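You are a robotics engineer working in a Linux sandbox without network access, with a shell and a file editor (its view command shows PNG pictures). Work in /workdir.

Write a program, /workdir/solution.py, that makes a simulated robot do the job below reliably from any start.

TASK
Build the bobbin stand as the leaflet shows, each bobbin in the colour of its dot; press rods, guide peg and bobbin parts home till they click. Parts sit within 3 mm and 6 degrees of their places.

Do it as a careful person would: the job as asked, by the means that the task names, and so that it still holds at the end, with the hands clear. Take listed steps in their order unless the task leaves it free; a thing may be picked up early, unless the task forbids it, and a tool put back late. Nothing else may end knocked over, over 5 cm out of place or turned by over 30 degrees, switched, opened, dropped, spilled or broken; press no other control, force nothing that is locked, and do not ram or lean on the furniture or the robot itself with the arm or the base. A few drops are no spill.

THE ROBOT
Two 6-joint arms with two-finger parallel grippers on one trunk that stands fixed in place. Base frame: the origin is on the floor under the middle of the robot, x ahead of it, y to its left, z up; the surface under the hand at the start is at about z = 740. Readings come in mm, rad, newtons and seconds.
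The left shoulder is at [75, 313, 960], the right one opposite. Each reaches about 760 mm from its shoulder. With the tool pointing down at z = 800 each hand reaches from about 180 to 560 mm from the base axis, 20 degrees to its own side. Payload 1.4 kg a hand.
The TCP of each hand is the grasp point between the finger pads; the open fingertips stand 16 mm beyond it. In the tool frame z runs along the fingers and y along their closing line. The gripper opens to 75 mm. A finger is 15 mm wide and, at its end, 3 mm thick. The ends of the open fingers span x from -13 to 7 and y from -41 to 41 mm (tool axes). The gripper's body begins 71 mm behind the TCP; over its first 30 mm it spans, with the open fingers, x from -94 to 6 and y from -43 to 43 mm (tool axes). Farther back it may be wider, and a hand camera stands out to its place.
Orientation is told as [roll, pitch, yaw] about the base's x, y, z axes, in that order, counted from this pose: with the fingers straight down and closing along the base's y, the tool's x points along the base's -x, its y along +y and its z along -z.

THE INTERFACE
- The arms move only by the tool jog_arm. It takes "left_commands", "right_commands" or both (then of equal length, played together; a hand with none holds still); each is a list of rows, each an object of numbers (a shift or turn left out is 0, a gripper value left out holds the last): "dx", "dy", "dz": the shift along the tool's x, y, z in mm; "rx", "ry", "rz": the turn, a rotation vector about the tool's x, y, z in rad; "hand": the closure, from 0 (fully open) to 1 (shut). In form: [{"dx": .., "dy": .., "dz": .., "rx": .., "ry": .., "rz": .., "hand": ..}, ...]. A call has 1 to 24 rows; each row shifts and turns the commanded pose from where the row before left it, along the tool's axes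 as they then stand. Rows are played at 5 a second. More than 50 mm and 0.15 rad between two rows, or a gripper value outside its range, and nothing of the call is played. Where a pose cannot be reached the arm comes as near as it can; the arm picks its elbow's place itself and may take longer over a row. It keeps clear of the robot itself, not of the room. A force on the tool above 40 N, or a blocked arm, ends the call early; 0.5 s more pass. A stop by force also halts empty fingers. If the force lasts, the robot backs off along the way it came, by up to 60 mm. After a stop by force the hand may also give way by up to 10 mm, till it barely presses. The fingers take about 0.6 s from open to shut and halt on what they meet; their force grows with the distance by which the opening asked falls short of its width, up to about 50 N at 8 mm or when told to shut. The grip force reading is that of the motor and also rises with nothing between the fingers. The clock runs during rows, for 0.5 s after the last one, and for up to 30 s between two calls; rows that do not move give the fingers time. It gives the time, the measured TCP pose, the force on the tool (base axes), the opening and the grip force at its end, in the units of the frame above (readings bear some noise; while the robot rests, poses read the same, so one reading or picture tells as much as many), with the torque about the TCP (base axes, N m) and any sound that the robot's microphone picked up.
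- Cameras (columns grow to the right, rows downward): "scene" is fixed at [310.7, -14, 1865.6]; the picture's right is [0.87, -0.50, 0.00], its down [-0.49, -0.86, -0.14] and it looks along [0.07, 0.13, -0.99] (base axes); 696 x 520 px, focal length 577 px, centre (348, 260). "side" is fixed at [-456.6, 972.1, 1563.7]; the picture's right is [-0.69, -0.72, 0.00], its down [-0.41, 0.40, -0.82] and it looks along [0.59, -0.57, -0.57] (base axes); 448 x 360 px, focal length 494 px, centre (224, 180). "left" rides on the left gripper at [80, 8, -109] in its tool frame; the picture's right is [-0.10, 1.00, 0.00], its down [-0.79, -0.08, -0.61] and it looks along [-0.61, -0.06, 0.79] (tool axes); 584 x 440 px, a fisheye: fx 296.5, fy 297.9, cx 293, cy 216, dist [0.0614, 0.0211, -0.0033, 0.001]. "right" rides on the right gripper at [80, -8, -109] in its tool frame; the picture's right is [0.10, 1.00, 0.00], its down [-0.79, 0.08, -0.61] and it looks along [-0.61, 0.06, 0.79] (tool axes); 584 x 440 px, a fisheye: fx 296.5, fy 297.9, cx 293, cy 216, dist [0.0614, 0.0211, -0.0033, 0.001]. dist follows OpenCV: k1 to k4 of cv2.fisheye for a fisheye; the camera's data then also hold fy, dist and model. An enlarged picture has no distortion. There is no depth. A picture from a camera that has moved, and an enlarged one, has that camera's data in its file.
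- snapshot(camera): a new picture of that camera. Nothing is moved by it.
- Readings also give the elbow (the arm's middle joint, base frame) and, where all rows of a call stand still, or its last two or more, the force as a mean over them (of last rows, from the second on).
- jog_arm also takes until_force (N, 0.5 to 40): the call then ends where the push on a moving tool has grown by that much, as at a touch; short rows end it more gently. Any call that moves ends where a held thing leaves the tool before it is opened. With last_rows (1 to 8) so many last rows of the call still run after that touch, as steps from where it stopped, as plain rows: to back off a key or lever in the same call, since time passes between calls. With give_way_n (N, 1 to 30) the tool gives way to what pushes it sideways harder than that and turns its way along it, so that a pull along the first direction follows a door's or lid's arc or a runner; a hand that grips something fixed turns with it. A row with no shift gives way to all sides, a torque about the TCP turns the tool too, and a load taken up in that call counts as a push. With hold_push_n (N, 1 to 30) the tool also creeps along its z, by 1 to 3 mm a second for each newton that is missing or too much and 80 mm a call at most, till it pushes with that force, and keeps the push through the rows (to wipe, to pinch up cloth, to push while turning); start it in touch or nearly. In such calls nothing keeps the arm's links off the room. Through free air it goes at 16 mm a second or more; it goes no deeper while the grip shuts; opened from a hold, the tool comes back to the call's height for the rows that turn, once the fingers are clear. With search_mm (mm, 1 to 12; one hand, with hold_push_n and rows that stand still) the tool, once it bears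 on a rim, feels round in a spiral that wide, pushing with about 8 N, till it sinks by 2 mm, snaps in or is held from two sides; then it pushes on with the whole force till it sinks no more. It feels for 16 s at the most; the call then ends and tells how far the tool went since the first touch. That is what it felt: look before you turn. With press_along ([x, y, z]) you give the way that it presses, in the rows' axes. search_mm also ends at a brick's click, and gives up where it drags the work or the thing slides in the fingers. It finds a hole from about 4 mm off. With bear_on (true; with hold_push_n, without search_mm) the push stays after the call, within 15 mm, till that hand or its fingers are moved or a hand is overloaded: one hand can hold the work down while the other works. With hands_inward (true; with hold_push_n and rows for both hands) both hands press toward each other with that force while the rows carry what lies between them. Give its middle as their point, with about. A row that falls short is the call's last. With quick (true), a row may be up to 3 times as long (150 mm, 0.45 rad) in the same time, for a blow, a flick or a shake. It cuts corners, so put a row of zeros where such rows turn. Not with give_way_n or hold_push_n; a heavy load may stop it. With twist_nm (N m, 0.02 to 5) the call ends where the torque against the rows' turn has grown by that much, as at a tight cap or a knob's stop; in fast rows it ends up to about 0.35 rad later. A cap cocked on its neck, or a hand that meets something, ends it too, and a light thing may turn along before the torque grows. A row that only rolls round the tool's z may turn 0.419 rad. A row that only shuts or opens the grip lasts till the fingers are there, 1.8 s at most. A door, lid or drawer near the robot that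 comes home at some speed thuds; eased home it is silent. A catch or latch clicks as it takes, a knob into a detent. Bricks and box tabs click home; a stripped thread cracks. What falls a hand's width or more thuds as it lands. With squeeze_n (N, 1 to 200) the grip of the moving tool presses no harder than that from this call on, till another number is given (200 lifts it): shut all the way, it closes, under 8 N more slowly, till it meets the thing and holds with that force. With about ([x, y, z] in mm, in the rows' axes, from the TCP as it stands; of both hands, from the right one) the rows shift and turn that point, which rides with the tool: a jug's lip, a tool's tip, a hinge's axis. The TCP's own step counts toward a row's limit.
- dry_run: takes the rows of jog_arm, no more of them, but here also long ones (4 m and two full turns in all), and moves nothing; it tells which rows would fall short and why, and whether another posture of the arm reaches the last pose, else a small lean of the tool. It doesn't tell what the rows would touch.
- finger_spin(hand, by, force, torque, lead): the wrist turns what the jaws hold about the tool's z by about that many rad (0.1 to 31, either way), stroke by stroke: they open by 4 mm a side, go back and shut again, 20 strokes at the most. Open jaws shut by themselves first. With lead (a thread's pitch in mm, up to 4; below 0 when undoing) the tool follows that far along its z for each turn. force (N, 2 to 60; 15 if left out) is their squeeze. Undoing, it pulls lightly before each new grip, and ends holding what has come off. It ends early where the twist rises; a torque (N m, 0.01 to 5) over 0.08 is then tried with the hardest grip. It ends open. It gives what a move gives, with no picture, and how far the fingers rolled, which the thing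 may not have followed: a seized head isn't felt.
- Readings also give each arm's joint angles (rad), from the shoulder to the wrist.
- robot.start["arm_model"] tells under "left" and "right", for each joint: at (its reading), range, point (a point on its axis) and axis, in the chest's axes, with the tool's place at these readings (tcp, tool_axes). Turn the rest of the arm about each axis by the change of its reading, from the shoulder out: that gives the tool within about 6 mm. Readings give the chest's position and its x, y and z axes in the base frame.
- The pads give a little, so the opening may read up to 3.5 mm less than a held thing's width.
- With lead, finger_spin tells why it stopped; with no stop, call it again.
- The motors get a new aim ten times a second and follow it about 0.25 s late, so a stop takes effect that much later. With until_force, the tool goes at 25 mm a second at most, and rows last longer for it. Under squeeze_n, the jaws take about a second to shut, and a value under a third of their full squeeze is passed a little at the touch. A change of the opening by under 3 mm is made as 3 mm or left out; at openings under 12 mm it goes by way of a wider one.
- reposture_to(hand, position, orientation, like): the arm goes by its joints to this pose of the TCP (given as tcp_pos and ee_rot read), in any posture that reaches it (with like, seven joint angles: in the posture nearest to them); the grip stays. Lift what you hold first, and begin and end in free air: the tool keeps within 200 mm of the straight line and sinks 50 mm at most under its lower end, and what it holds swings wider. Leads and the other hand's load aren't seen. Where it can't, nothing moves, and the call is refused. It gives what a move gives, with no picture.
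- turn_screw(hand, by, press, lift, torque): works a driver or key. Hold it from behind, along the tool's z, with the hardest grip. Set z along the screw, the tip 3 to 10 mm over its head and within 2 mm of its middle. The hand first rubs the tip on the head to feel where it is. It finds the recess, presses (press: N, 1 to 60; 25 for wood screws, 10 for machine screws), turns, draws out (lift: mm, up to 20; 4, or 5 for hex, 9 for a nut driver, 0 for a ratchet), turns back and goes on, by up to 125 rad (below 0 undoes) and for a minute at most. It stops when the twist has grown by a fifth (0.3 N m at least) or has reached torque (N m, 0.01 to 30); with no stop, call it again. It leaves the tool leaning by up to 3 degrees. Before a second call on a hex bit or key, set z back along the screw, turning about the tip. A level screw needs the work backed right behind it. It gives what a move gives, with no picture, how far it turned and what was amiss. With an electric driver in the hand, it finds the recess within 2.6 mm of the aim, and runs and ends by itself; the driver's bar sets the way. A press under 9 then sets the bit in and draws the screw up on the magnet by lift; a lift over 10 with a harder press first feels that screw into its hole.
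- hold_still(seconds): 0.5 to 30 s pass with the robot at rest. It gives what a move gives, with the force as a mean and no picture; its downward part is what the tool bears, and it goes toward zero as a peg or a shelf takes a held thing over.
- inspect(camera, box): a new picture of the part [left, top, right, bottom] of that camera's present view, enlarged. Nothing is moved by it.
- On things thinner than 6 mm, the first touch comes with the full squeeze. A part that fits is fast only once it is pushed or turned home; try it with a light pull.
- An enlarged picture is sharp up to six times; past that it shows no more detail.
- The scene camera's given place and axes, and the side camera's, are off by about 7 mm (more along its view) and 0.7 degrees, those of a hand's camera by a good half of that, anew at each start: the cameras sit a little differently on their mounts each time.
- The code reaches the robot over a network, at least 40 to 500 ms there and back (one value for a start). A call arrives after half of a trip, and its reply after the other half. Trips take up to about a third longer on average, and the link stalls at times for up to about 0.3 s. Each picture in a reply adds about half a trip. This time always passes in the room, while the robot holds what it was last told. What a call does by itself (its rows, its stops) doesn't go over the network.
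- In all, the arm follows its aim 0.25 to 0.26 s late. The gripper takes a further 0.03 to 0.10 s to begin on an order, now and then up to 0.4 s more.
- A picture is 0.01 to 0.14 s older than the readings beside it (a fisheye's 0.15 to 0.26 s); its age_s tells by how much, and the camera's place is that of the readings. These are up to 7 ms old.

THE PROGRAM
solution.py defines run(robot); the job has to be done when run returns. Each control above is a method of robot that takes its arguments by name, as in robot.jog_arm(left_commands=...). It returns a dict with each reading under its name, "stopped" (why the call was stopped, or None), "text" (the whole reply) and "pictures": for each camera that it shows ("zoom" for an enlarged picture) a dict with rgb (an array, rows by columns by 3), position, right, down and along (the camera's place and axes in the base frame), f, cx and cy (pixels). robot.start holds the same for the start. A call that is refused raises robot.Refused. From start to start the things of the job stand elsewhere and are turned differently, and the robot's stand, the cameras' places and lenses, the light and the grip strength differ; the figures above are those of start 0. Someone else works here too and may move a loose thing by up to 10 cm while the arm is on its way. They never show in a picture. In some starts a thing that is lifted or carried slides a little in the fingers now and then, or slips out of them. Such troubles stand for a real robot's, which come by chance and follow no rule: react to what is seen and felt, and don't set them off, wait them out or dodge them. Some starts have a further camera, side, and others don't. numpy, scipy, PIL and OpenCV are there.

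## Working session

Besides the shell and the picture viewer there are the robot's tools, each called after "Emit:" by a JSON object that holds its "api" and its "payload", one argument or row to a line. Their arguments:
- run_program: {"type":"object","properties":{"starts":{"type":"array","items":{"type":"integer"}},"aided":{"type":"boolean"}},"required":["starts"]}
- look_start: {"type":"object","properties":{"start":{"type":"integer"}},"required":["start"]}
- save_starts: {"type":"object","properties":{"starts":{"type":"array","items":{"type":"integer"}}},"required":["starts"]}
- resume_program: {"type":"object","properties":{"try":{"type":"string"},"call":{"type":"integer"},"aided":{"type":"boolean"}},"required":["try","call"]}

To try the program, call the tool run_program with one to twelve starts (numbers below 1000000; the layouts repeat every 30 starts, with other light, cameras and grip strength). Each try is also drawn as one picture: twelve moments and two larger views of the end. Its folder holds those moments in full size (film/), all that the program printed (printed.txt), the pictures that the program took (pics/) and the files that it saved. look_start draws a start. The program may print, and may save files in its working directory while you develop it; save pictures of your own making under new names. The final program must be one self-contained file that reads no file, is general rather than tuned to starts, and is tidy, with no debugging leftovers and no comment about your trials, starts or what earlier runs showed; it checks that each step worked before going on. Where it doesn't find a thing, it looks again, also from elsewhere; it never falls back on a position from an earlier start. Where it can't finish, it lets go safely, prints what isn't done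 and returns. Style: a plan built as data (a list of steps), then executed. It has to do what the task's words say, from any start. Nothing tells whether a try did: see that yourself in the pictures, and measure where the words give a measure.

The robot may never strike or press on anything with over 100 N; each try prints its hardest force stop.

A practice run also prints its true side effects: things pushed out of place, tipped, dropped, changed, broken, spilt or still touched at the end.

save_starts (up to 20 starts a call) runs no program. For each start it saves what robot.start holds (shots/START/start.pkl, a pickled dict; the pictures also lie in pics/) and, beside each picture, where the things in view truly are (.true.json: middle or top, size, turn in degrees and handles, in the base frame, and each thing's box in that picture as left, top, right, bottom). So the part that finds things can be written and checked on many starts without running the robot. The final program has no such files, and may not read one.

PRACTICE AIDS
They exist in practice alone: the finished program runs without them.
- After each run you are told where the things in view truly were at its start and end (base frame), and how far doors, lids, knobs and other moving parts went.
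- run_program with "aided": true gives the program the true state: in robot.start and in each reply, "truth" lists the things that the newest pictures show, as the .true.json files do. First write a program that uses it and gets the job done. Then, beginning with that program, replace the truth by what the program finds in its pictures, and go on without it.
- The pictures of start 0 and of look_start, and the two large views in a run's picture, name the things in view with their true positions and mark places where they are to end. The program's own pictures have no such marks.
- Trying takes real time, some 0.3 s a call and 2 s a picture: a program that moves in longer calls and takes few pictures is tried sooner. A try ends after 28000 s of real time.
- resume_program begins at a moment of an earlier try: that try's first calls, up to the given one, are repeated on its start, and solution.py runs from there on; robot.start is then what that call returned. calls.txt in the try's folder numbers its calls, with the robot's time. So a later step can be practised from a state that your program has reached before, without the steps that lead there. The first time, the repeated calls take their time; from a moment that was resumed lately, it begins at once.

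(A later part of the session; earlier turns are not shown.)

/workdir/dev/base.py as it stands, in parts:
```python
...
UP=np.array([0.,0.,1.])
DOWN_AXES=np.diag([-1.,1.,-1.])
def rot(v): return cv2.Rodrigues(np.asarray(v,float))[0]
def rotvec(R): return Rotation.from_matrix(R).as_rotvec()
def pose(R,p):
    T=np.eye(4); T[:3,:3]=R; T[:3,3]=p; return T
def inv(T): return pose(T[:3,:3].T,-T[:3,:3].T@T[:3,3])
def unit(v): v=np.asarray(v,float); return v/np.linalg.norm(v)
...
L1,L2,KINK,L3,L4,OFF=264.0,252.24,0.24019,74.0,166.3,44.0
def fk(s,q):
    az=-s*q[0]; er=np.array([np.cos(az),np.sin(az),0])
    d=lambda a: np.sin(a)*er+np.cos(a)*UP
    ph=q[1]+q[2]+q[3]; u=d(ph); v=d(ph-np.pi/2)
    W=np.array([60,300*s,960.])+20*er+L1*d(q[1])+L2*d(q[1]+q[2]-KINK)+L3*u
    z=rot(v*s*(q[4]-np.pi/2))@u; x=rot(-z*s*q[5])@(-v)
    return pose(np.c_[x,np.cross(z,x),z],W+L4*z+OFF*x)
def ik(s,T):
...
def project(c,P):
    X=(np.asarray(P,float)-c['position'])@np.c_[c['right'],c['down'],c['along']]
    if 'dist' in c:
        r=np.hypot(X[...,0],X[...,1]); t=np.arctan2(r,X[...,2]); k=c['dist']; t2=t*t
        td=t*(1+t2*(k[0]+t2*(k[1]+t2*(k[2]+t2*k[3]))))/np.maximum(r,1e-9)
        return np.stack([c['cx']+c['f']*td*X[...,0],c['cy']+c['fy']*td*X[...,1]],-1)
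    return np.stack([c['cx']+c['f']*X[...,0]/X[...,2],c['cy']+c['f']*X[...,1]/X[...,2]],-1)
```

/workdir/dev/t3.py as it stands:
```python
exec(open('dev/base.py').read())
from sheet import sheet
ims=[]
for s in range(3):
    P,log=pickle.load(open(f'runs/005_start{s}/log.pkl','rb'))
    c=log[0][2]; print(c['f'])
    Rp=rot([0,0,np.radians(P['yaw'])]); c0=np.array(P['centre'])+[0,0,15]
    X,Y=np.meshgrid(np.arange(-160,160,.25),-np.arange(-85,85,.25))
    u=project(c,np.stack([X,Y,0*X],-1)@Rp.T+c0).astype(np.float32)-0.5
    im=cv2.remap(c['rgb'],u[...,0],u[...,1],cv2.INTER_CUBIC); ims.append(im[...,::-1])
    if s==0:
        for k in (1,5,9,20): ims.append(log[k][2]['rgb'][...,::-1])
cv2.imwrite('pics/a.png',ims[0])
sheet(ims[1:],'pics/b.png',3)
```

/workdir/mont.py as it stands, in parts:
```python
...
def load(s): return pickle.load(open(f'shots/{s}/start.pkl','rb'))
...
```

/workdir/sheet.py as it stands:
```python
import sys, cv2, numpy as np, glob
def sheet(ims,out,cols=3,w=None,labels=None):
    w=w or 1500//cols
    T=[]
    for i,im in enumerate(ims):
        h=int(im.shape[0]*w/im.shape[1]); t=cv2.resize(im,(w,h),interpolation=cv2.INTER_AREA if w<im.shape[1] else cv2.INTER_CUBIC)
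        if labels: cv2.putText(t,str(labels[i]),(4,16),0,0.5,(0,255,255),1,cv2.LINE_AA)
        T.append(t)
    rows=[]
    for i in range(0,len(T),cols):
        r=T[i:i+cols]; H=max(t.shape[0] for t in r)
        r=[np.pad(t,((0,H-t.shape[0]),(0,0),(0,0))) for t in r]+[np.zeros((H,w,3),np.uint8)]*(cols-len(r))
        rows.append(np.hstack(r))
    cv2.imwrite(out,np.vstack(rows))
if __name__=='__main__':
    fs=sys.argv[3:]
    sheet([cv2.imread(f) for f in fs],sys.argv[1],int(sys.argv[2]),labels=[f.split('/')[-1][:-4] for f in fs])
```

View /workdir/pics/a.png

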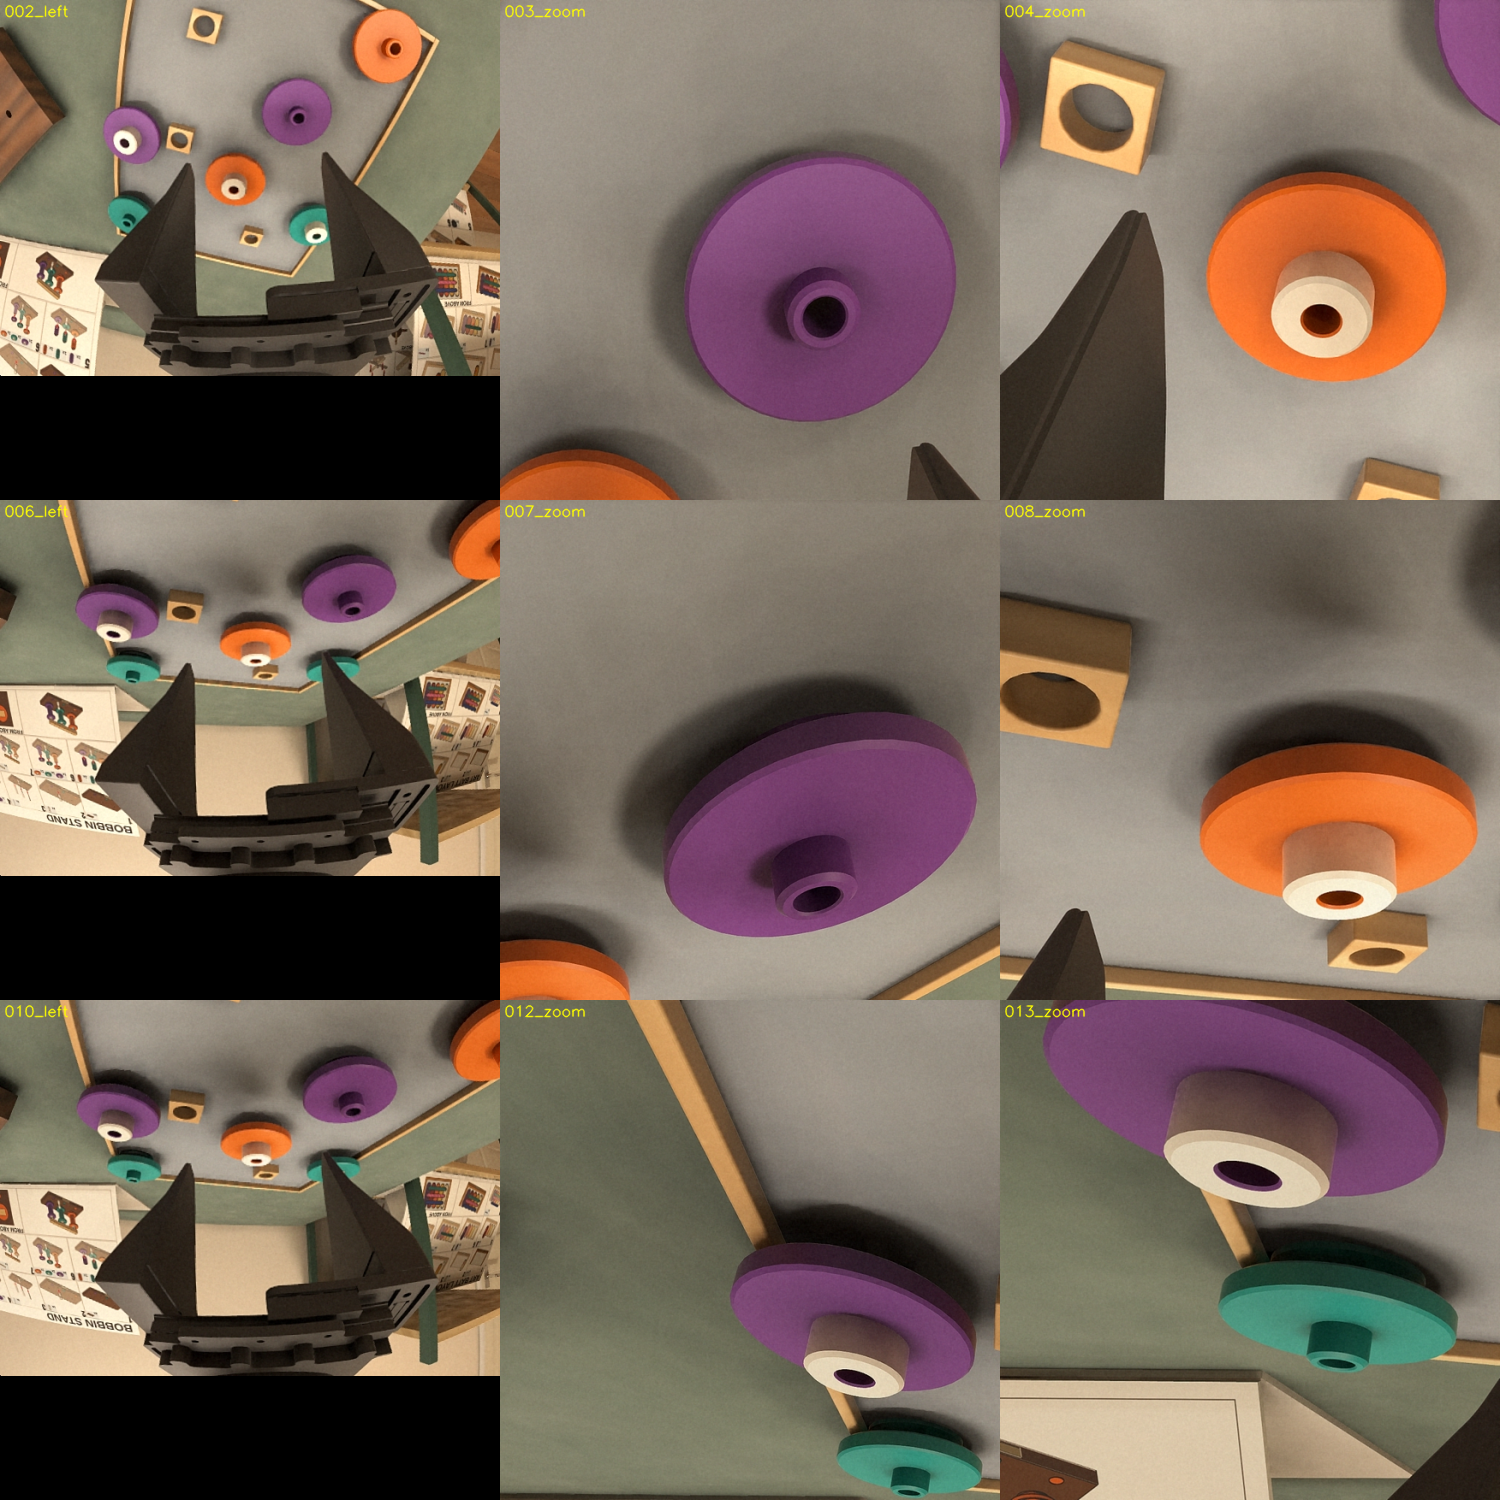

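View /workdir/pics/b.png

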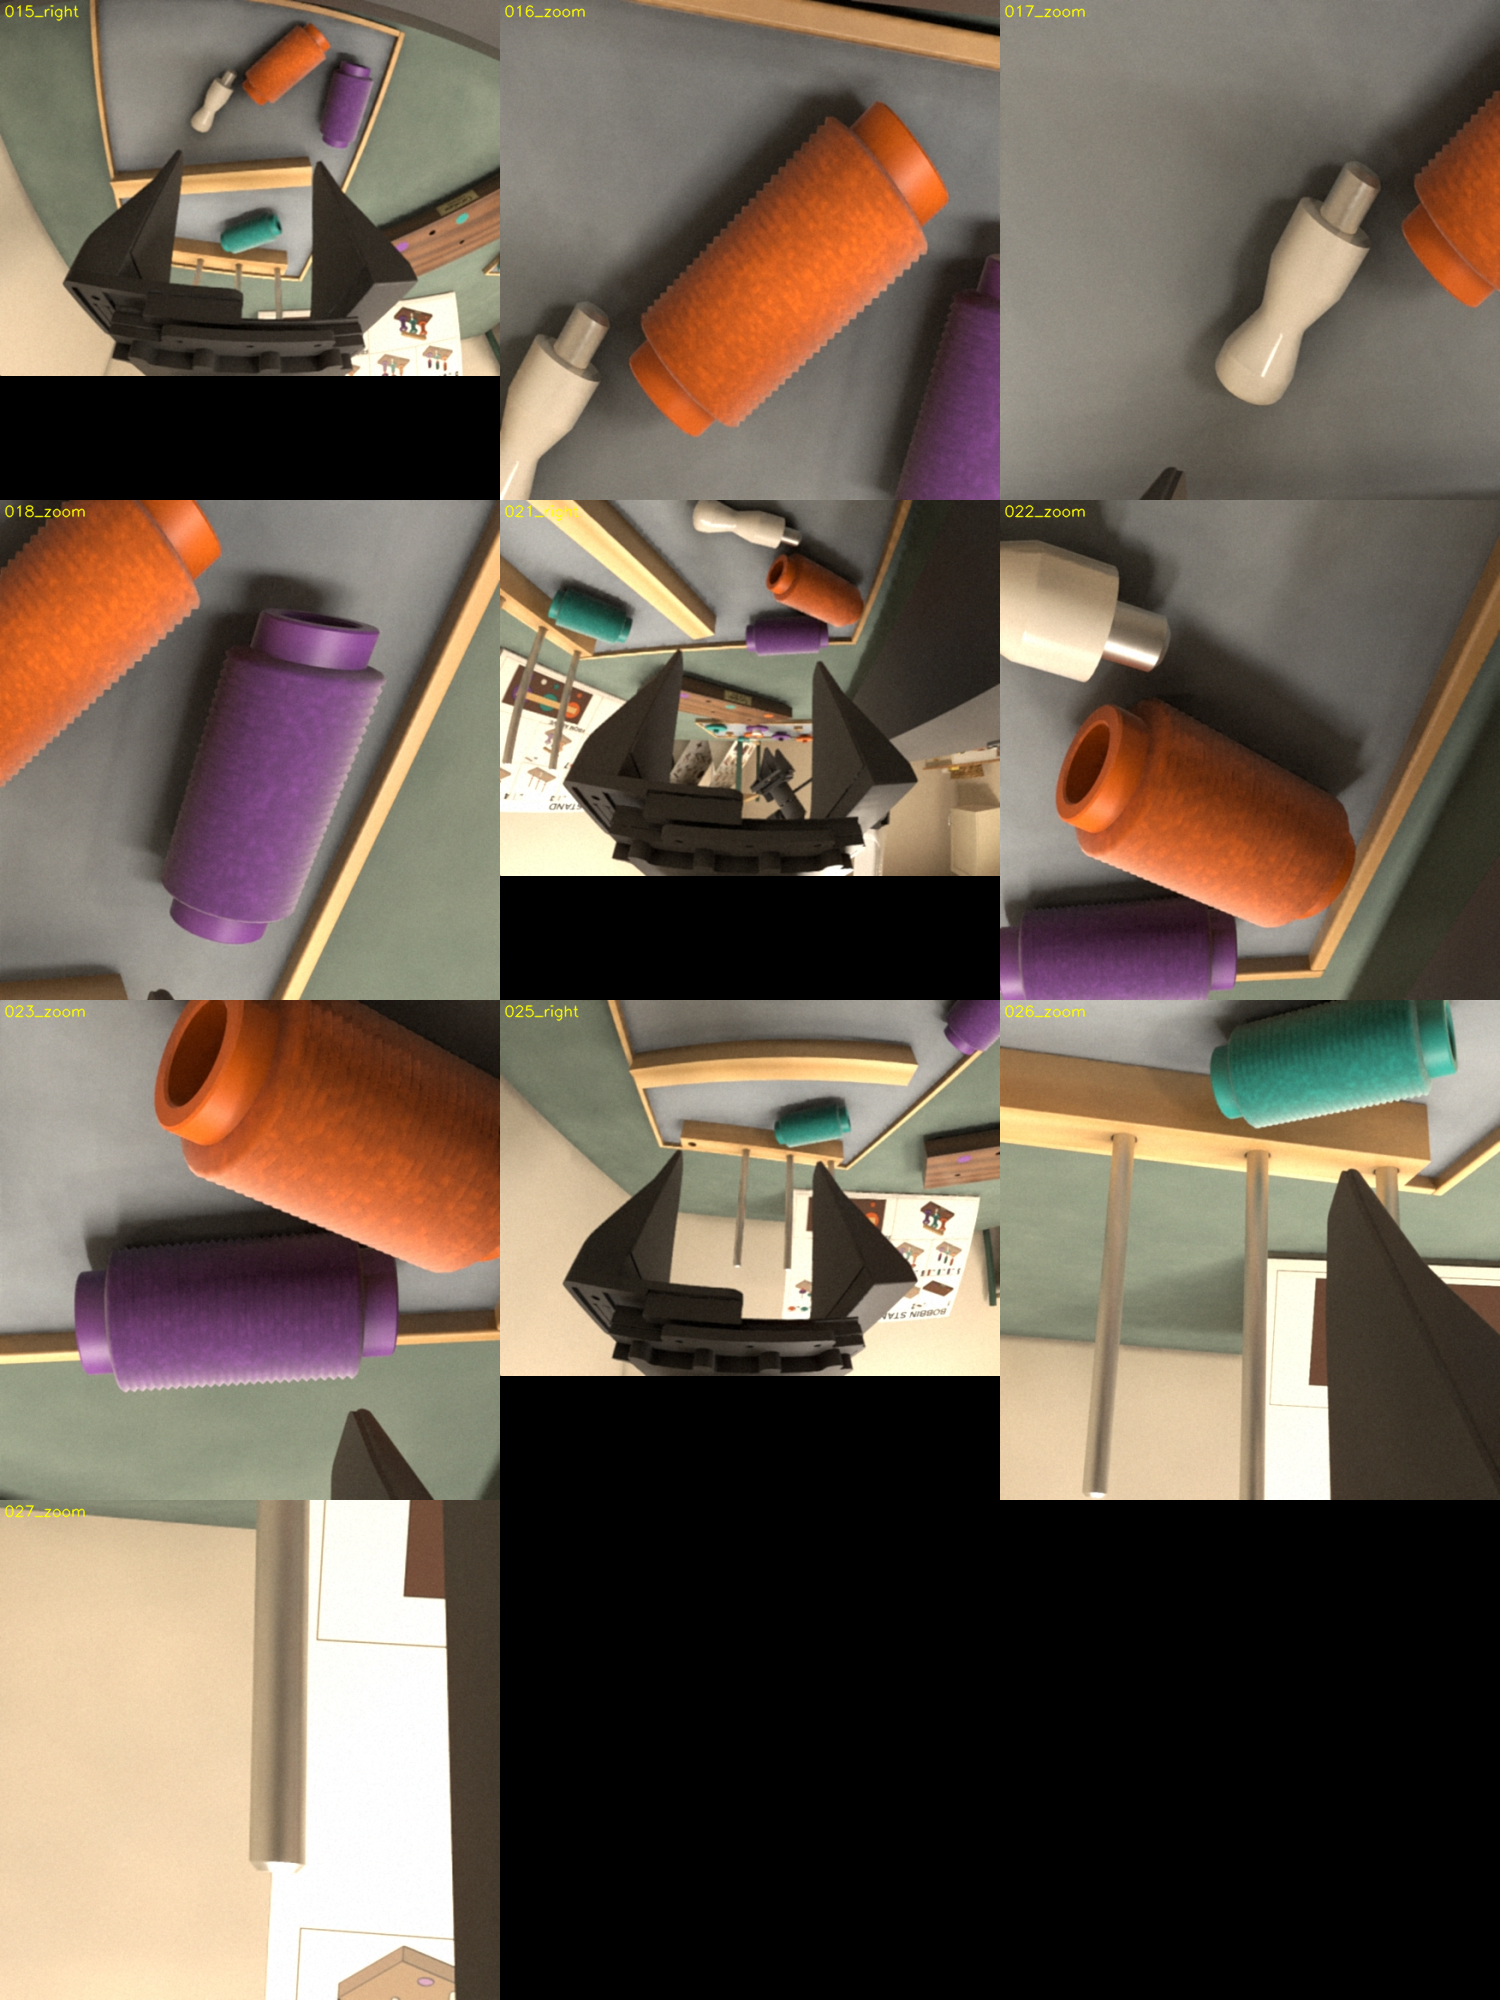

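```bash
cd /workdir; mv sheet.py dev/; rm pics/a.png pics/b.png; python3 dev/t3.py
```

```text
1745.5
1719.5
1813.6
```

View /workdir/pics/a.png

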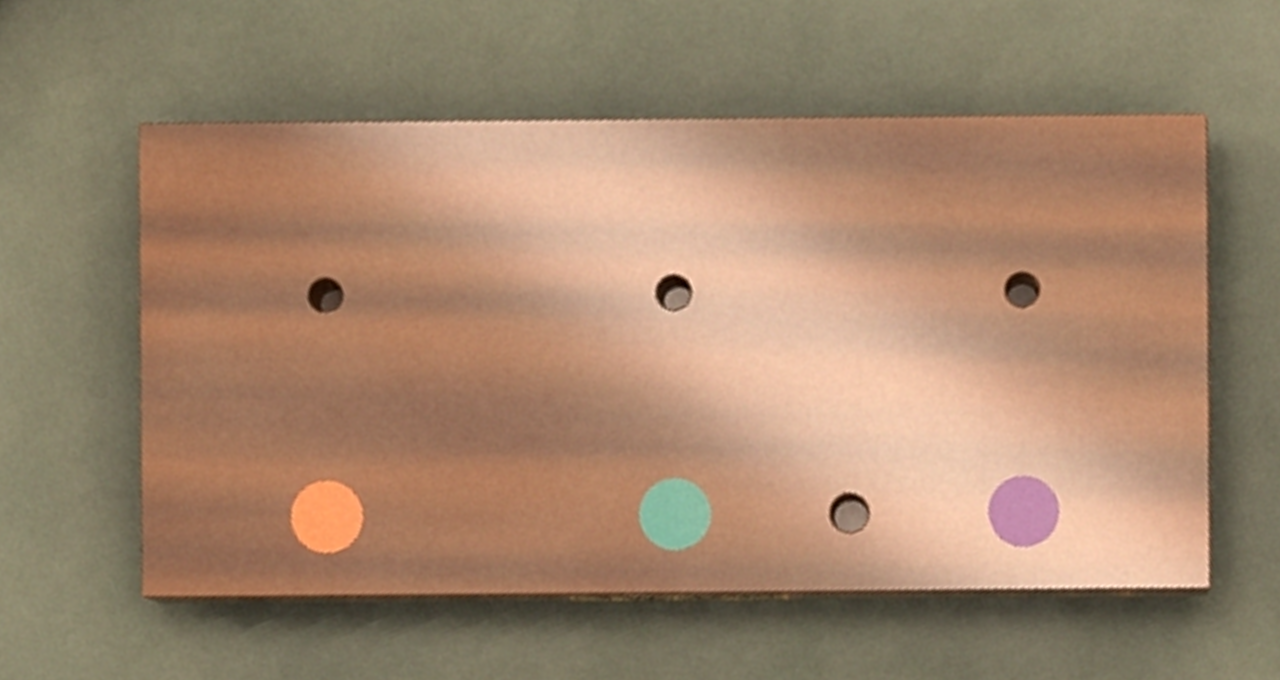

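View /workdir/pics/b.png

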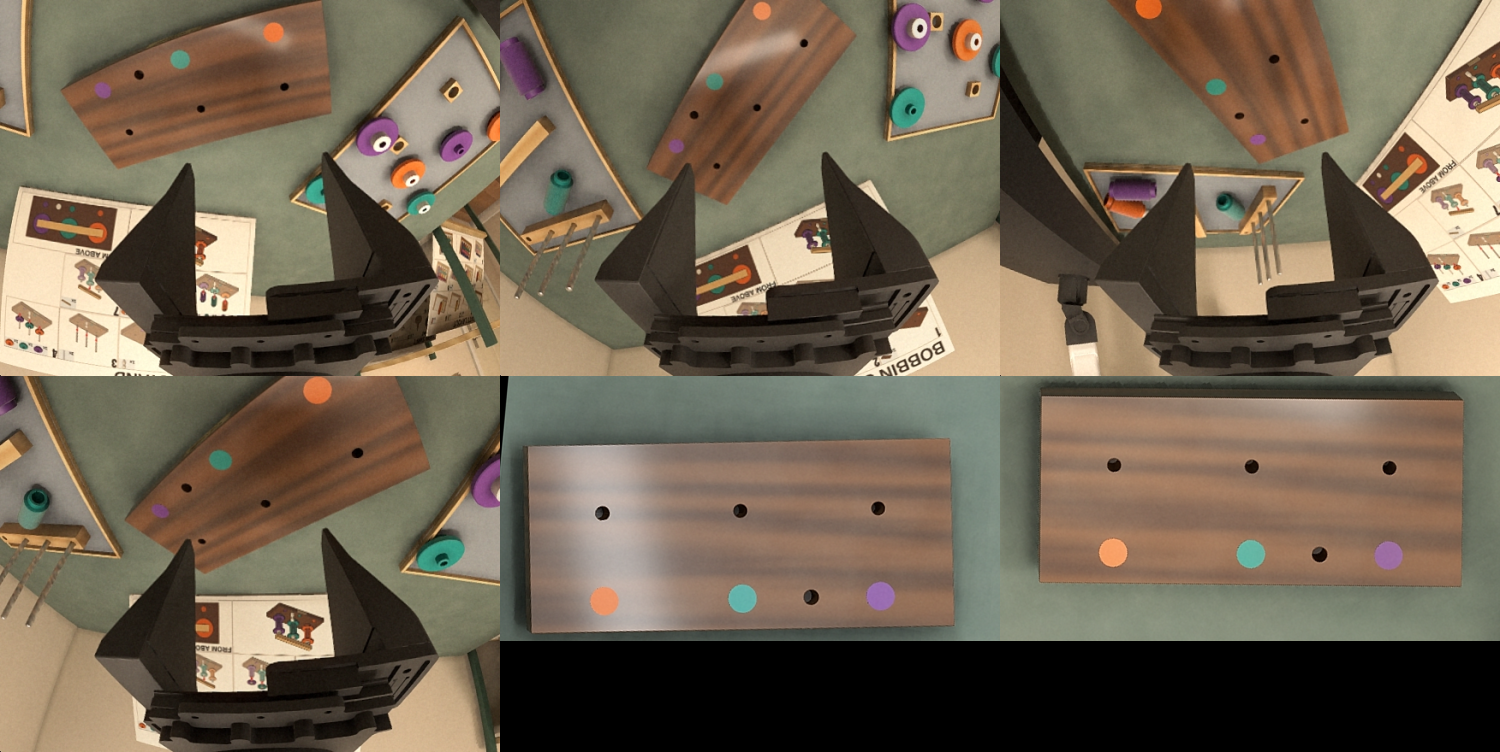

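```bash
cd /workdir
cat > dev/vis.py <<'EOF'
def twist(v):
    return pose(rot(v[3:]),v[:3])
def untwist(T): return np.r_[T[:3,3],rotvec(T[:3,:3])]
def apply(T,P): return np.asarray(P,float)@T[:3,:3].T+T[:3,3]
FISH_OFF=0.5
class View:
    def __init__(s,c):
        s.img=c['rgb'].astype(np.float32); s.h,s.w=s.img.shape[:2]
        R=np.c_[c['right'],c['down'],c['along']]; u,_,v=np.linalg.svd(R)
        s.pose=pose(u@v,c['position']); s.dist=c.get('dist'); s.f=np.array([c['f'],c.get('fy',c['f'])])
        s.c=np.array([c['cx'],c['cy']])-(0.5 if s.dist is None else FISH_OFF)
    def pixel(s,X):
        if s.dist is None: return s.c+s.f*X[...,:2]/np.maximum(X[...,2:],1e-3)
        r=np.maximum(np.hypot(X[...,0],X[...,1]),1e-9); t=np.arctan2(r,X[...,2]); k=s.dist; t2=t*t
        return s.c+s.f*X[...,:2]*(t*(1+t2*(k[0]+t2*(k[1]+t2*(k[2]+t2*k[3]))))/r)[...,None]
    def project(s,P): return s.pixel(apply(inv(s.pose),P))
    def ray(s,u):
        m=(np.asarray(u,float)-s.c)/s.f
        if s.dist is None: d=np.concatenate([m,np.ones_like(m[...,:1])],-1)
        else:
            td=np.maximum(np.linalg.norm(m,axis=-1,keepdims=True),1e-9); t=td.copy(); k=s.dist
            for _ in range(8): t2=t*t; t=td/(1+t2*(k[0]+t2*(k[1]+t2*(k[2]+t2*k[3]))))
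            d=np.concatenate([m/td*np.sin(t),np.cos(t)],-1)
        return d/np.linalg.norm(d,axis=-1,keepdims=True)@s.pose[:3,:3].T
    def inside(s,u,m=2): return (u[...,0]>m)&(u[...,0]<s.w-1-m)&(u[...,1]>m)&(u[...,1]<s.h-1-m)
    def sample(s,u,img=None):
        u=np.asarray(u,np.float32); a=u.reshape(-1,u.shape[-2],2)
        o=cv2.remap(s.img if img is None else img,a[...,0],a[...,1],cv2.INTER_LINEAR,borderMode=cv2.BORDER_REPLICATE)
        return o.reshape(u.shape[:-1]+o.shape[2:])
def circle(c,r,n):
    a=np.arange(n)*2*np.pi/n; d=np.c_[np.cos(a),np.sin(a),0*a]
    return c+r*d,np.cross(UP,d)
def segment(a,b,n):
    a,b=np.array(a,float),np.array(b,float); return a+(b-a)*((np.arange(n)+.5)/n)[:,None],np.tile(unit(b-a),(n,1))
def plank_outline(eye):
    L=[circle([x,16,0],4.6,16) for x in(-88,0,88)]+[circle([44,-40,0],5.1,16)]+[circle([x,-40,0],9,24) for x in(-88,0,88)]
    C=np.array([[-135,-60,0],[135,-60,0],[135,60,0],[-135,60,0]],float)
    for i in range(4):
        a,b=C[i],C[(i+1)%4]; L.append(segment(a,b,int(np.linalg.norm(b-a)/5)))
    return np.vstack([l[0] for l in L]),np.vstack([l[1] for l in L])
def edge_profiles(v,u,n,span):
    t=np.arange(-span-1,span+1.01,0.5); tang=n[:,::-1]*[1,-1]
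    prof=sum(v.sample(u[:,None]+t[None,:,None]*n[:,None]+k*tang[:,None]) for k in(-1,0,1))/3
    g=np.linalg.norm(prof[:,3:]-prof[:,:-3],axis=-1)/1.5
    return (t[3:]+t[:-3])/2,g
def fit(v,outline,T,sig,spans=(8,4,2,2),mask=None,dbg=None):
    T0=T.copy(); W=np.diag(1/np.asarray(sig,float)**2)
    for span in spans:
        M=inv(v.pose)@T; P,D=outline(inv(M)[:3,3]); X=apply(M,P); u=v.pixel(X); ok=v.inside(u,3)&(X[:,2]>10)
        if mask is not None: ok&=mask(v,u)
        P,D,u=P[ok],D[ok],u[ok]
        d=v.pixel(apply(M,P+0.05*D))-u; d/=np.linalg.norm(d,axis=1,keepdims=True); n=d[:,::-1]*[1,-1]
        eps=np.array([.01]*3+[1e-4]*3)
        J=np.stack([((v.pixel(apply(M@twist(e),P))-u)*n).sum(1)/e.sum() for e in np.diag(eps)],1)
        t,g=edge_profiles(v,u,n,span)
        a,b,c=g[:,:-2],g[:,1:-1],g[:,2:]; peak=(b>=a)&(b>c)
        pos=t[1:-1]+0.25*np.clip((a-c)/np.minimum(a-2*b+c,-1e-6),-1,1); strength=peak*b**2/(b**2+8.**2)*(b/(g.max(1,keepdims=True)+1e-6))**.5
        x=np.zeros(6); x0=untwist(inv(T0)@T); I=np.arange(len(P))
        for sg in np.geomspace(span/1.5,max(span/8,.4),6):
            like=strength/(1+((pos-(J@x)[:,None])/sg)**2)**2; k=like.argmax(1); w=like[I,k]/max(sg,.4)**2; y=pos[I,k]
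            H=J.T@(J*w[:,None])*0.3; x=np.linalg.solve(H+W,0.3*J.T@(w*y)-W@x0)
        T=T@twist(x)
    res=y-J@x; good=(np.abs(res)<.7)&(strength[I,k]>.3)
    if dbg is not None: dbg.update(u=u,n=n,res=res,good=good,P=P)
    return T,H,good.mean(),np.sqrt(np.mean(res[good]**2))
EOF
cat > dev/t4.py <<'EOF'
exec(open('dev/base.py').read()); exec(open('dev/vis.py').read())
from sheet import sheet
import sys
def gripmask(v):
    g=cv2.GaussianBlur(v.img,(0,0),1.5); m=(g.max(-1)<75).astype(np.uint8)
    m=cv2.morphologyEx(m,cv2.MORPH_OPEN,np.ones((5,5))); n,l=cv2.connectedComponents(m)
    m=np.isin(l,[k for k in np.unique(l[-60:,200:380]) if k]).astype(np.uint8); m[:170]=0
    m=cv2.dilate(m,np.ones((9,9))); return lambda v,u: m[np.clip(u[:,1].astype(int),0,v.h-1),np.clip(u[:,0].astype(int),0,v.w-1)]==0
def coarse(v,T):
    im=cv2.GaussianBlur(v.img,(0,0),1.5); r,g,b=im.transpose(2,0,1); s=r+g+b+30
    ch=np.dstack([(r-g)/s,(g-b)/s,np.log(s)]).astype(np.float32)
    A=np.radians(np.arange(-8,8.1,.5)); best=(-1e9,)
    feats=[]
    for c,r0,w in [([-88,-40,0],9,[3,1.5,1]),([0,-40,0],9,[-5,0,0]),([88,-40,0],9,[0,-6,0])]+[([x,16,0],4.6,[0,0,-.7]) for x in(-88,0,88)]+[([44,-40,0],5.1,[0,0,-.7])]:
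        feats.append((np.r_[circle(c,r0*.4,4)[0],circle(c,r0*1.6+1,8)[0]],np.array(w)))
    P=np.vstack([f[0] for f in feats]); Wt=np.array([f[1] for f in feats]); X=apply(inv(v.pose)@T,P)
    rv=np.array([[a,b,c] for a in A for b in A for c in np.radians([-6,-4,-2,0,2,4,6])]); R=Rotation.from_rotvec(rv).as_matrix()
    u=v.pixel(np.einsum('hij,pj->hpi',R,X)); S=v.sample(u,ch).reshape(len(R),7,12,3); ins=v.inside(u).reshape(len(R),7,12).all(-1)
    sc=(np.clip(((S[:,:,:4].mean(2)-S[:,:,4:].mean(2))*Wt).sum(-1),-.3,.6)*ins).sum(1); k=sc.argmax()
    return v.pose@pose(R[k],[0,0,0])@inv(v.pose)@T
out={}
for s in range(3):
    P,log=pickle.load(open(f'runs/005_start{s}/log.pkl','rb'))
    Tp=pose(rot([0,0,np.radians(P['yaw'])]),np.array(P['centre'])+[0,0,15]); ims=[]; rec=[]
    for n,r,c in log[1:]:
        v=View(c); d={}
        if 'zoom' in n:
            Tz,H,q,e=fit(v,plank_outline,T,[10]*3+[.1]*3,spans=(3,2,2),dbg=d); print('  zoom',round(q,2),round(e,2),untwist(inv(inv(T)@v.pose)@(inv(Tz)@v.pose))*[1,1,1,57.3,57.3,57.3]); continue
        T,H,q,e=fit(v,plank_outline,coarse(v,Tp),[10]*3+[.1]*3,mask=gripmask(v),dbg=d)
        Ct=Tp@inv(T)@v.pose; rec.append((n,r,v.pose,Ct,q,T,H))
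        if s==0 and len(rec)%4==0: print(n,round(q,2),round(e,2),Ct[:3,3]-v.pose[:3,3],np.degrees(rotvec(Ct[:3,:3]@v.pose[:3,:3].T)))
    out[s]=(Tp,rec); print(s,np.sort([x[4] for x in rec])[:20].round(2))
pickle.dump(out,open('dev/cal.pkl','wb'))
EOF
python3 dev/t4.py
```

```text
left 0.99 0.29 [ 3.209  0.988 -7.036] [ 0.331  2.591 -1.123]
  zoom 0.79 0.27 [ 0.246 -0.31   0.07  -0.034 -0.011 -0.16 ]
left 0.96 0.29 [ 3.745  3.482 -5.16 ] [ 1.879  2.506 -1.12 ]
left 0.95 0.32 [6.266 0.365 0.072] [ 1.116  2.484 -0.891]
  zoom 0.74 0.3 [ 0.239  0.294  0.207  0.126 -0.108 -0.001]
left 0.92 0.29 [ 6.027 -1.887  0.476] [ 1.341  2.301 -1.14 ]
  zoom 0.85 0.29 [ 0.167  0.211  0.348  0.12  -0.094 -0.003]
left 0.97 0.27 [ 5.943  5.232 -8.392] [ 2.405  2.281 -1.031]
left 0.94 0.25 [ 5.924  4.762 -4.687] [ 2.247  2.356 -1.009]
  zoom 0.94 0.28 [-0.044  0.01   0.317  0.09  -0.044  0.028]
left 0.93 0.28 [ 7.435  9.093 -6.231] [ 2.763  2.605 -0.876]
  zoom 0.96 0.26 [-0.562 -0.832 -0.036 -0.096  0.042  0.039]
left 0.82 0.29 [ 8.253  9.441 -6.276] [ 2.576  2.479 -0.828]
left 0.98 0.28 [ 6.028 -1.814 -0.941] [ 0.958  2.072 -1.213]
  zoom 0.9 0.3 [-1.027  1.928  0.679  0.521  0.175  0.063]
right 0.76 0.28 [ 1.927 -0.343 -5.836] [-2.215  1.913 -0.717]
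  zoom 0.77 0.29 [-0.392  0.296  0.086  0.117  0.037 -0.02 ]
right 0.88 0.29 [-1.547  1.224 -6.262] [-1.747  2.05  -0.67 ]
right 0.88 0.32 [ 0.008 -0.449 -5.853] [-2.62   1.421 -0.778]
  zoom 0.74 0.32 [ 1.    -0.335  0.15  -0.033 -0.211 -0.175]
right 0.85 0.28 [-1.946 -0.678 -5.313] [-2.261  1.562 -0.667]
  zoom 0.85 0.3 [ 0.815 -1.001  1.025 -0.079 -0.109 -0.261]
right 0.8 0.3 [ 7.323 -3.14  -7.808] [-2.398  0.998 -0.788]
right 0.78 0.26 [  7.392  -3.972 -11.742] [-2.389  0.412 -0.683]
  zoom 0.78 0.29 [-0.272 -0.376  0.452  0.024 -0.008  0.029]
right 0.84 0.29 [-1.136 -0.092 -5.744] [-2.207  1.71  -0.716]
  zoom 0.62 0.22 [-0.186  0.371 -0.006  0.123  0.009 -0.028]
right 0.84 0.31 [ 3.89  -0.835 -6.454] [-2.348  1.262 -0.807]
right 0.78 0.29 [ 9.728 -3.032 -7.53 ] [-2.727  0.522 -0.7  ]
  zoom 0.68 0.25 [ 0.148 -0.243  0.249  0.018 -0.004 -0.051]
0 [0.57 0.59 0.71 0.72 0.76 0.76 0.77 0.77 0.78 0.78 0.78 0.78 0.79 0.79 0.8  0.8  0.8  0.8  0.81 0.81]
  zoom 0.67 0.23 [-0.688 -0.219  0.11   0.018  0.055  0.045]
  zoom 0.7 0.25 [-0.34   0.002 -0.023  0.054  0.027  0.036]
  zoom 0.84 0.29 [-0.19   0.278  0.426  0.123 -0.027  0.009]
  zoom 0.88 0.3 [-0.628 -0.244  0.012 -0.004  0.093 -0.019]
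  zoom 0.59 0.32 [-0.673 -2.062  0.13  -0.403  0.175 -0.045]
  zoom 0.61 0.28 [ 0.017 -0.082  0.274  0.033 -0.049  0.007]
  zoom 0.91 0.31 [-0.792  0.277  0.313  0.112  0.048  0.113]
  zoom 0.69 0.31 [-1.082 -0.49   0.676 -0.056  0.231  0.138]
  zoom 0.8 0.3 [-0.385  0.491 -0.086  0.159  0.083 -0.039]
  zoom 0.83 0.28 [-0.933 -1.414  0.957 -0.148  0.155 -0.027]
  zoom 0.9 0.26 [-0.836 -0.792  0.193 -0.092  0.145  0.039]
  zoom 0.79 0.25 [-1.443 -0.212  0.842  0.096  0.196  0.452]
1 [0.6  0.76 0.77 0.78 0.78 0.78 0.79 0.8  0.8  0.8  0.8  0.81 0.81 0.81 0.81 0.81 0.81 0.81 0.81 0.81]
  zoom 0.79 0.3 [-1.796  0.253  0.336  0.141  0.292  0.218]
  zoom 0.65 0.28 [-0.838  1.161  0.031  0.28   0.088  0.02 ]
  zoom 0.77 0.35 [ 1.312  0.48   0.231  0.121 -0.254 -0.343]
  zoom 0.73 0.31 [ 0.289 -0.238  0.211 -0.012 -0.059 -0.08 ]
  zoom 0.63 0.28 [-0.485 -0.104  0.548  0.073 -0.007  0.041]
  zoom 0.86 0.32 [ 2.051  0.592  0.639  0.168 -0.329 -0.351]
  zoom 0.76 0.28 [ 0.277  0.468  0.039  0.14  -0.091 -0.029]
  zoom 0.67 0.26 [-1.982 -0.983 -0.163 -0.173  0.309  0.1  ]
  zoom 0.65 0.24 [-1.263 -1.155  0.064 -0.215  0.2    0.056]
  zoom 0.74 0.29 [ 0.829  0.789 -0.254  0.149 -0.142 -0.126]
  zoom 0.75 0.3 [-1.102  0.513  0.59   0.094 -0.011  0.49 ]
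  zoom 0.67 0.25 [-0.48  -1.241  0.158 -0.218  0.088 -0.034]
2 [0.71 0.72 0.73 0.73 0.75 0.75 0.76 0.76 0.77 0.77 0.77 0.78 0.78 0.78 0.78 0.79 0.79 0.8  0.8  0.8 ]
```

```bash
cd /workdir; cat > dev/t5.py <<'EOF'
exec(open('dev/base.py').read()); exec(open('dev/vis.py').read())
out=pickle.load(open('dev/cal.pkl','rb'))
def mount(s):
    R=np.c_[[-0.0975*s,0.995,0],[-0.7866,-0.0771*s,-0.6127],[-0.6097,-0.0597*s,0.7904]]; u,_,v=np.linalg.svd(R); return pose(u@v,[80,7.8*s,-109.3])
def readT(r,n): return pose(Rotation.from_euler('xyz',r[n+'_ee_rot']).as_matrix()@DOWN_AXES,r[n+'_tcp_pos'])
def frames(s,q):
    az=-s*q[0]; er=np.array([np.cos(az),np.sin(az),0]); d=lambda a: np.sin(a)*er+np.cos(a)*UP
    ph=q[1]+q[2]+q[3]; p1=np.array([60,300*s,960.]); p2=p1+20*er; p3=p2+L1*d(q[1]); p4=p3+L2*d(q[1]+q[2]-KINK); W=p4+L3*d(ph); el=np.cross(UP,er); T=fk(s,q)
    return np.array([p1,p2,p3,p4,W,W]),np.array([-s*UP,el,el,el,s*d(ph-np.pi/2),-s*T[:3,2]]),T
def grav(s,q):
    P,A,T=frames(s,q); coms=[((P[1]+P[2])/2,1.3,1),((P[2]+P[3])/2,1.0,2),((P[3]+P[4])/2,.45,3),(P[4]+20*T[:3,2],.4,4),(P[4]+70*T[:3,2]+8*T[:3,0],.7,5)]
    return np.array([sum(np.cross(c-P[j],-9.81*m*UP)@A[j]/1000 for c,m,k in coms if k>=j) for j in range(6)])
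if __name__=='__main__':
  for st,(Tp,rec) in out.items():
    for n,s in(('left',1),('right',-1)):
        R=[x for x in rec if x[0]==n]
        # reading noise
        e=np.array([untwist(inv(fk(s,np.delete(r[n+'_joint angles'],2)))@readT(r,n)) for _,r,*_ in R]); 
        M=np.array([untwist(inv(mount(s))@inv(readT(r,n))@C) for _,r,C,*_ in R]); M2=np.array([untwist(inv(mount(s))@inv(fk(s,np.delete(r[n+'_joint angles'],2)))@C) for _,r,C,*_ in R])
        k=[1,1,1,57.3,57.3,57.3]
        print(st,n,'fk-vs-read sd',e.std(0)*k,'cam-vs-read',M.mean(0)*k,M.std(0)*k,'cam-vs-fk',M2.std(0)*k)
        Q=[ik(s,x[2]@inv(mount(s))) for x in R]; qprev=[Q[0]]+Q[:-1]
        for name in ('E','E+base','E+base+dq','E+base+dq+sag','E+base+dq+sag+lash'):
            def res(p):
                o=[]
                for q,qp,x in zip(Q,qprev,R):
                    dq=np.zeros(6); B=np.eye(4)
                    if 'base' in name: B=pose(np.eye(3),Tp[:3,3])@twist(p[6:12]*[1,1,1,.01,.01,.01])@pose(np.eye(3),-Tp[:3,3])
                    if 'dq' in name: dq+=p[12:18]*.01
                    if 'sag' in name: dq+=p[18:24]*grav(s,q)*.01
                    if 'lash' in name: dq+=p[24:30]*np.sign(q-qp)*.01
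                    C=B@fk(s,q+dq)@twist(p[:6]*[1,1,1,.01,.01,.01])@mount(s)
                    # compare at the plank
                    D=inv(Tp)@x[3]@inv(C)@Tp; o.append(untwist(D)*[1,1,1,200,200,200])
                return np.array(o)
            from scipy.optimize import least_squares
            f=least_squares(lambda p:np.r_[res(p).ravel(),p*.05],np.zeros(30),loss='soft_l1',max_nfev=15); r=res(f.x)
            print('   ',name.ljust(20),np.sqrt((r**2).mean(0))*[1,1,1,.2865,.2865,.2865])
            if name.endswith(('sag','lash')): print('        ',f.x.round(2).tolist())
EOF
python3 dev/t5.py
```

```text
0 left fk-vs-read sd [0.279 0.283 0.229 0.053 0.057 0.07 ] cam-vs-read [-0.221  0.5   -0.538 -0.007  0.053 -0.031] [0.28  0.315 0.312 0.038 0.069 0.065] cam-vs-fk [0.273 0.385 0.391 0.046 0.049 0.073]
    E                    [7.503 6.975 2.946 1.356 2.464 0.185]
    E+base               [3.309 2.598 3.645 0.781 0.434 0.129]
    E+base+dq            [0.631 0.569 0.507 0.269 0.146 0.128]
    E+base+dq+sag        [0.528 0.437 0.278 0.264 0.129 0.114]
         [0.23, -2.38, 3.65, 0.34, -0.03, 1.39, 15.08, -5.2, -0.4, 0.46, -1.5, -1.9, -1.7, -0.29, 1.19, 5.57, -0.09, -0.35, -0.0, 0.07, -0.09, 1.16, 0.72, 16.93, 0.0, 0.0, 0.0, 0.0, 0.0, 0.0]
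    E+base+dq+sag+lash   [0.499 0.406 0.256 0.259 0.128 0.079]
         [0.18, -2.4, 3.15, 0.34, -0.05, 1.42, 15.11, -5.22, -0.24, 0.36, -1.71, -1.86, -1.7, 0.1, 0.42, 5.69, -0.1, -0.37, -0.0, 0.07, 0.02, 1.0, 1.09, 12.45, -0.14, -0.01, 0.01, -0.03, -0.0, -0.01]
0 right fk-vs-read sd [0.262 0.317 0.309 0.055 0.059 0.053] cam-vs-read [-0.86  -0.737 -0.386  0.026  0.028 -0.084] [0.46  0.316 0.622 0.061 0.035 0.032] cam-vs-fk [0.461 0.321 0.689 0.066 0.05  0.05 ]
    E                    [7.119 7.376 2.541 1.329 1.593 0.248]
    E+base               [2.5   1.334 3.188 0.341 0.347 0.105]
    E+base+dq            [1.759 0.954 0.732 0.357 0.078 0.097]
    E+base+dq+sag        [1.739 1.005 0.72  0.359 0.085 0.104]
         [-2.73, 0.83, 6.8, -0.18, -0.25, 0.41, 2.54, 2.81, -0.27, -0.63, -1.18, 1.23, -1.53, 0.86, -0.57, 3.83, 0.25, 0.77, -0.0, 0.01, 0.08, 0.52, 0.53, 0.28, 0.0, 0.0, 0.0, 0.0, 0.0, 0.0]
    E+base+dq+sag+lash   [1.617 0.937 0.79  0.345 0.085 0.067]
         [-2.45, 0.84, 6.13, -0.18, -0.3, 0.39, 2.69, 3.07, 1.48, -0.41, -1.36, 1.21, -1.53, 1.71, -1.32, 3.9, 0.21, 0.75, 0.0, -0.0, 0.15, 0.42, 1.04, 0.19, -0.17, -0.0, 0.02, 0.0, -0.03, -0.03]
1 left fk-vs-read sd [0.241 0.265 0.251 0.055 0.048 0.059] cam-vs-read [ 0.372  0.769 -0.452  0.031  0.048  0.013] [0.287 0.342 0.435 0.061 0.035 0.042] cam-vs-fk [0.328 0.397 0.469 0.066 0.055 0.066]
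    E                    [2.543 3.886 2.122 1.011 0.707 0.253]
    E+base               [1.749 1.366 2.174 0.349 0.186 0.274]
    E+base+dq            [0.612 0.551 0.329 0.153 0.15  0.126]
    E+base+dq+sag        [0.442 0.548 0.326 0.167 0.127 0.126]
         [-2.61, 0.61, 6.78, -0.7, -1.18, 2.34, 4.76, -2.68, 2.29, 1.6, -1.25, -2.06, -1.62, -0.06, 1.25, 0.22, -1.85, -2.61, 0.0, 0.04, 0.11, 0.51, 0.01, 2.43, 0.0, 0.0, 0.0, 0.0, 0.0, 0.0]
    E+base+dq+sag+lash   [0.416 0.464 0.296 0.165 0.123 0.104]
         [-2.65, 0.66, 6.14, -0.69, -1.19, 2.34, 4.87, -2.78, 2.84, 1.44, -1.52, -2.05, -1.63, 0.53, 0.61, 0.41, -1.88, -2.64, 0.0, 0.03, 0.16, 0.42, 0.22, -1.78, -0.15, -0.01, 0.0, -0.03, -0.06, -0.0]
1 right fk-vs-read sd [0.304 0.251 0.211 0.061 0.06  0.053] cam-vs-read [ 0.802 -0.406  0.782 -0.013  0.021 -0.015] [0.733 0.427 0.697 0.044 0.045 0.061] cam-vs-fk [0.757 0.381 0.711 0.055 0.049 0.062]
    E                    [14.457  7.525  4.699  1.995  2.141  0.346]
    E+base               [2.585 2.613 5.103 0.337 0.423 0.21 ]
    E+base+dq            [0.748 0.553 0.471 0.273 0.094 0.114]
    E+base+dq+sag        [0.677 0.526 0.384 0.255 0.08  0.11 ]
         [5.97, -0.7, 2.69, -0.51, 1.31, -0.71, 7.98, 6.59, -0.22, -0.06, -1.41, 2.33, -3.09, -0.77, 0.65, 6.07, -1.56, -1.01, 0.0, 0.09, 0.08, 0.73, 1.8, 5.79, 0.0, 0.0, 0.0, 0.0, 0.0, 0.0]
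    E+base+dq+sag+lash   [0.317 0.403 0.331 0.252 0.088 0.079]
         [5.78, -0.8, 1.54, -0.57, 1.31, -0.75, 7.12, 5.71, -2.51, -0.27, -1.27, 2.21, -3.11, -0.57, -0.37, 6.29, -1.6, -1.1, 0.0, 0.08, 0.16, 0.65, 1.5, -2.01, -0.19, -0.02, 0.03, -0.0, -0.05, -0.12]
2 left fk-vs-read sd [0.306 0.249 0.279 0.049 0.06  0.055] cam-vs-read [ 0.42   0.721 -0.587  0.057  0.06   0.013] [0.229 0.328 0.489 0.064 0.038 0.04 ] cam-vs-fk [0.319 0.424 0.491 0.074 0.04  0.055]
    E                    [4.404 2.752 2.042 1.194 0.903 0.201]
    E+base               [1.751 1.559 2.28  0.375 0.279 0.219]
    E+base+dq            [0.767 0.667 0.407 0.332 0.174 0.163]
    E+base+dq+sag        [0.639 0.62  0.383 0.329 0.144 0.127]
         [2.55, -1.65, 0.85, 0.57, -0.4, 1.25, 10.54, -4.59, 1.46, -0.17, -1.58, -0.17, -1.01, -1.55, 0.82, 3.01, -1.2, -0.53, 0.0, 0.16, 0.1, 0.78, 2.98, 10.44, 0.0, 0.0, 0.0, 0.0, 0.0, 0.0]
    E+base+dq+sag+lash   [0.507 0.546 0.4   0.328 0.144 0.119]
         [2.51, -1.58, 0.46, 0.61, -0.41, 1.29, 9.42, -4.15, 0.67, -0.09, -1.46, -0.1, -1.03, -1.06, -0.0, 3.14, -1.19, -0.59, 0.0, 0.14, 0.16, 0.69, 2.67, 2.03, -0.14, 0.0, 0.02, -0.0, -0.07, -0.11]
2 right fk-vs-read sd [0.289 0.237 0.294 0.054 0.053 0.048] cam-vs-read [ 1.232 -0.442  0.419 -0.033  0.079  0.004] [0.457 0.425 0.738 0.042 0.04  0.045] cam-vs-fk [0.515 0.406 0.703 0.046 0.043 0.061]
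    E                    [4.917 3.419 2.667 0.626 1.236 0.297]
    E+base               [1.412 1.015 2.633 0.226 0.216 0.228]
    E+base+dq            [0.935 0.49  0.377 0.197 0.125 0.186]
    E+base+dq+sag        [0.941 0.464 0.341 0.191 0.121 0.185]
         [2.32, -1.87, -1.26, -0.25, -0.94, -2.41, 0.84, 0.08, -2.7, -1.38, -0.04, 1.41, -1.63, -0.54, 0.46, 2.27, -1.96, -3.26, -0.0, 0.05, -0.12, 0.65, 0.04, 1.61, 0.0, 0.0, 0.0, 0.0, 0.0, 0.0]
    E+base+dq+sag+lash   [0.434 0.38  0.343 0.181 0.124 0.127]
         [2.47, -1.63, -1.92, -0.15, -0.99, -2.37, -0.3, -1.25, -3.03, -1.64, 0.17, 1.64, -1.64, 0.49, -0.74, 2.23, -1.95, -3.1, -0.0, -0.0, -0.01, 0.39, -0.09, 2.6, -0.2, -0.03, -0.04, -0.08, -0.02, 0.02]
```

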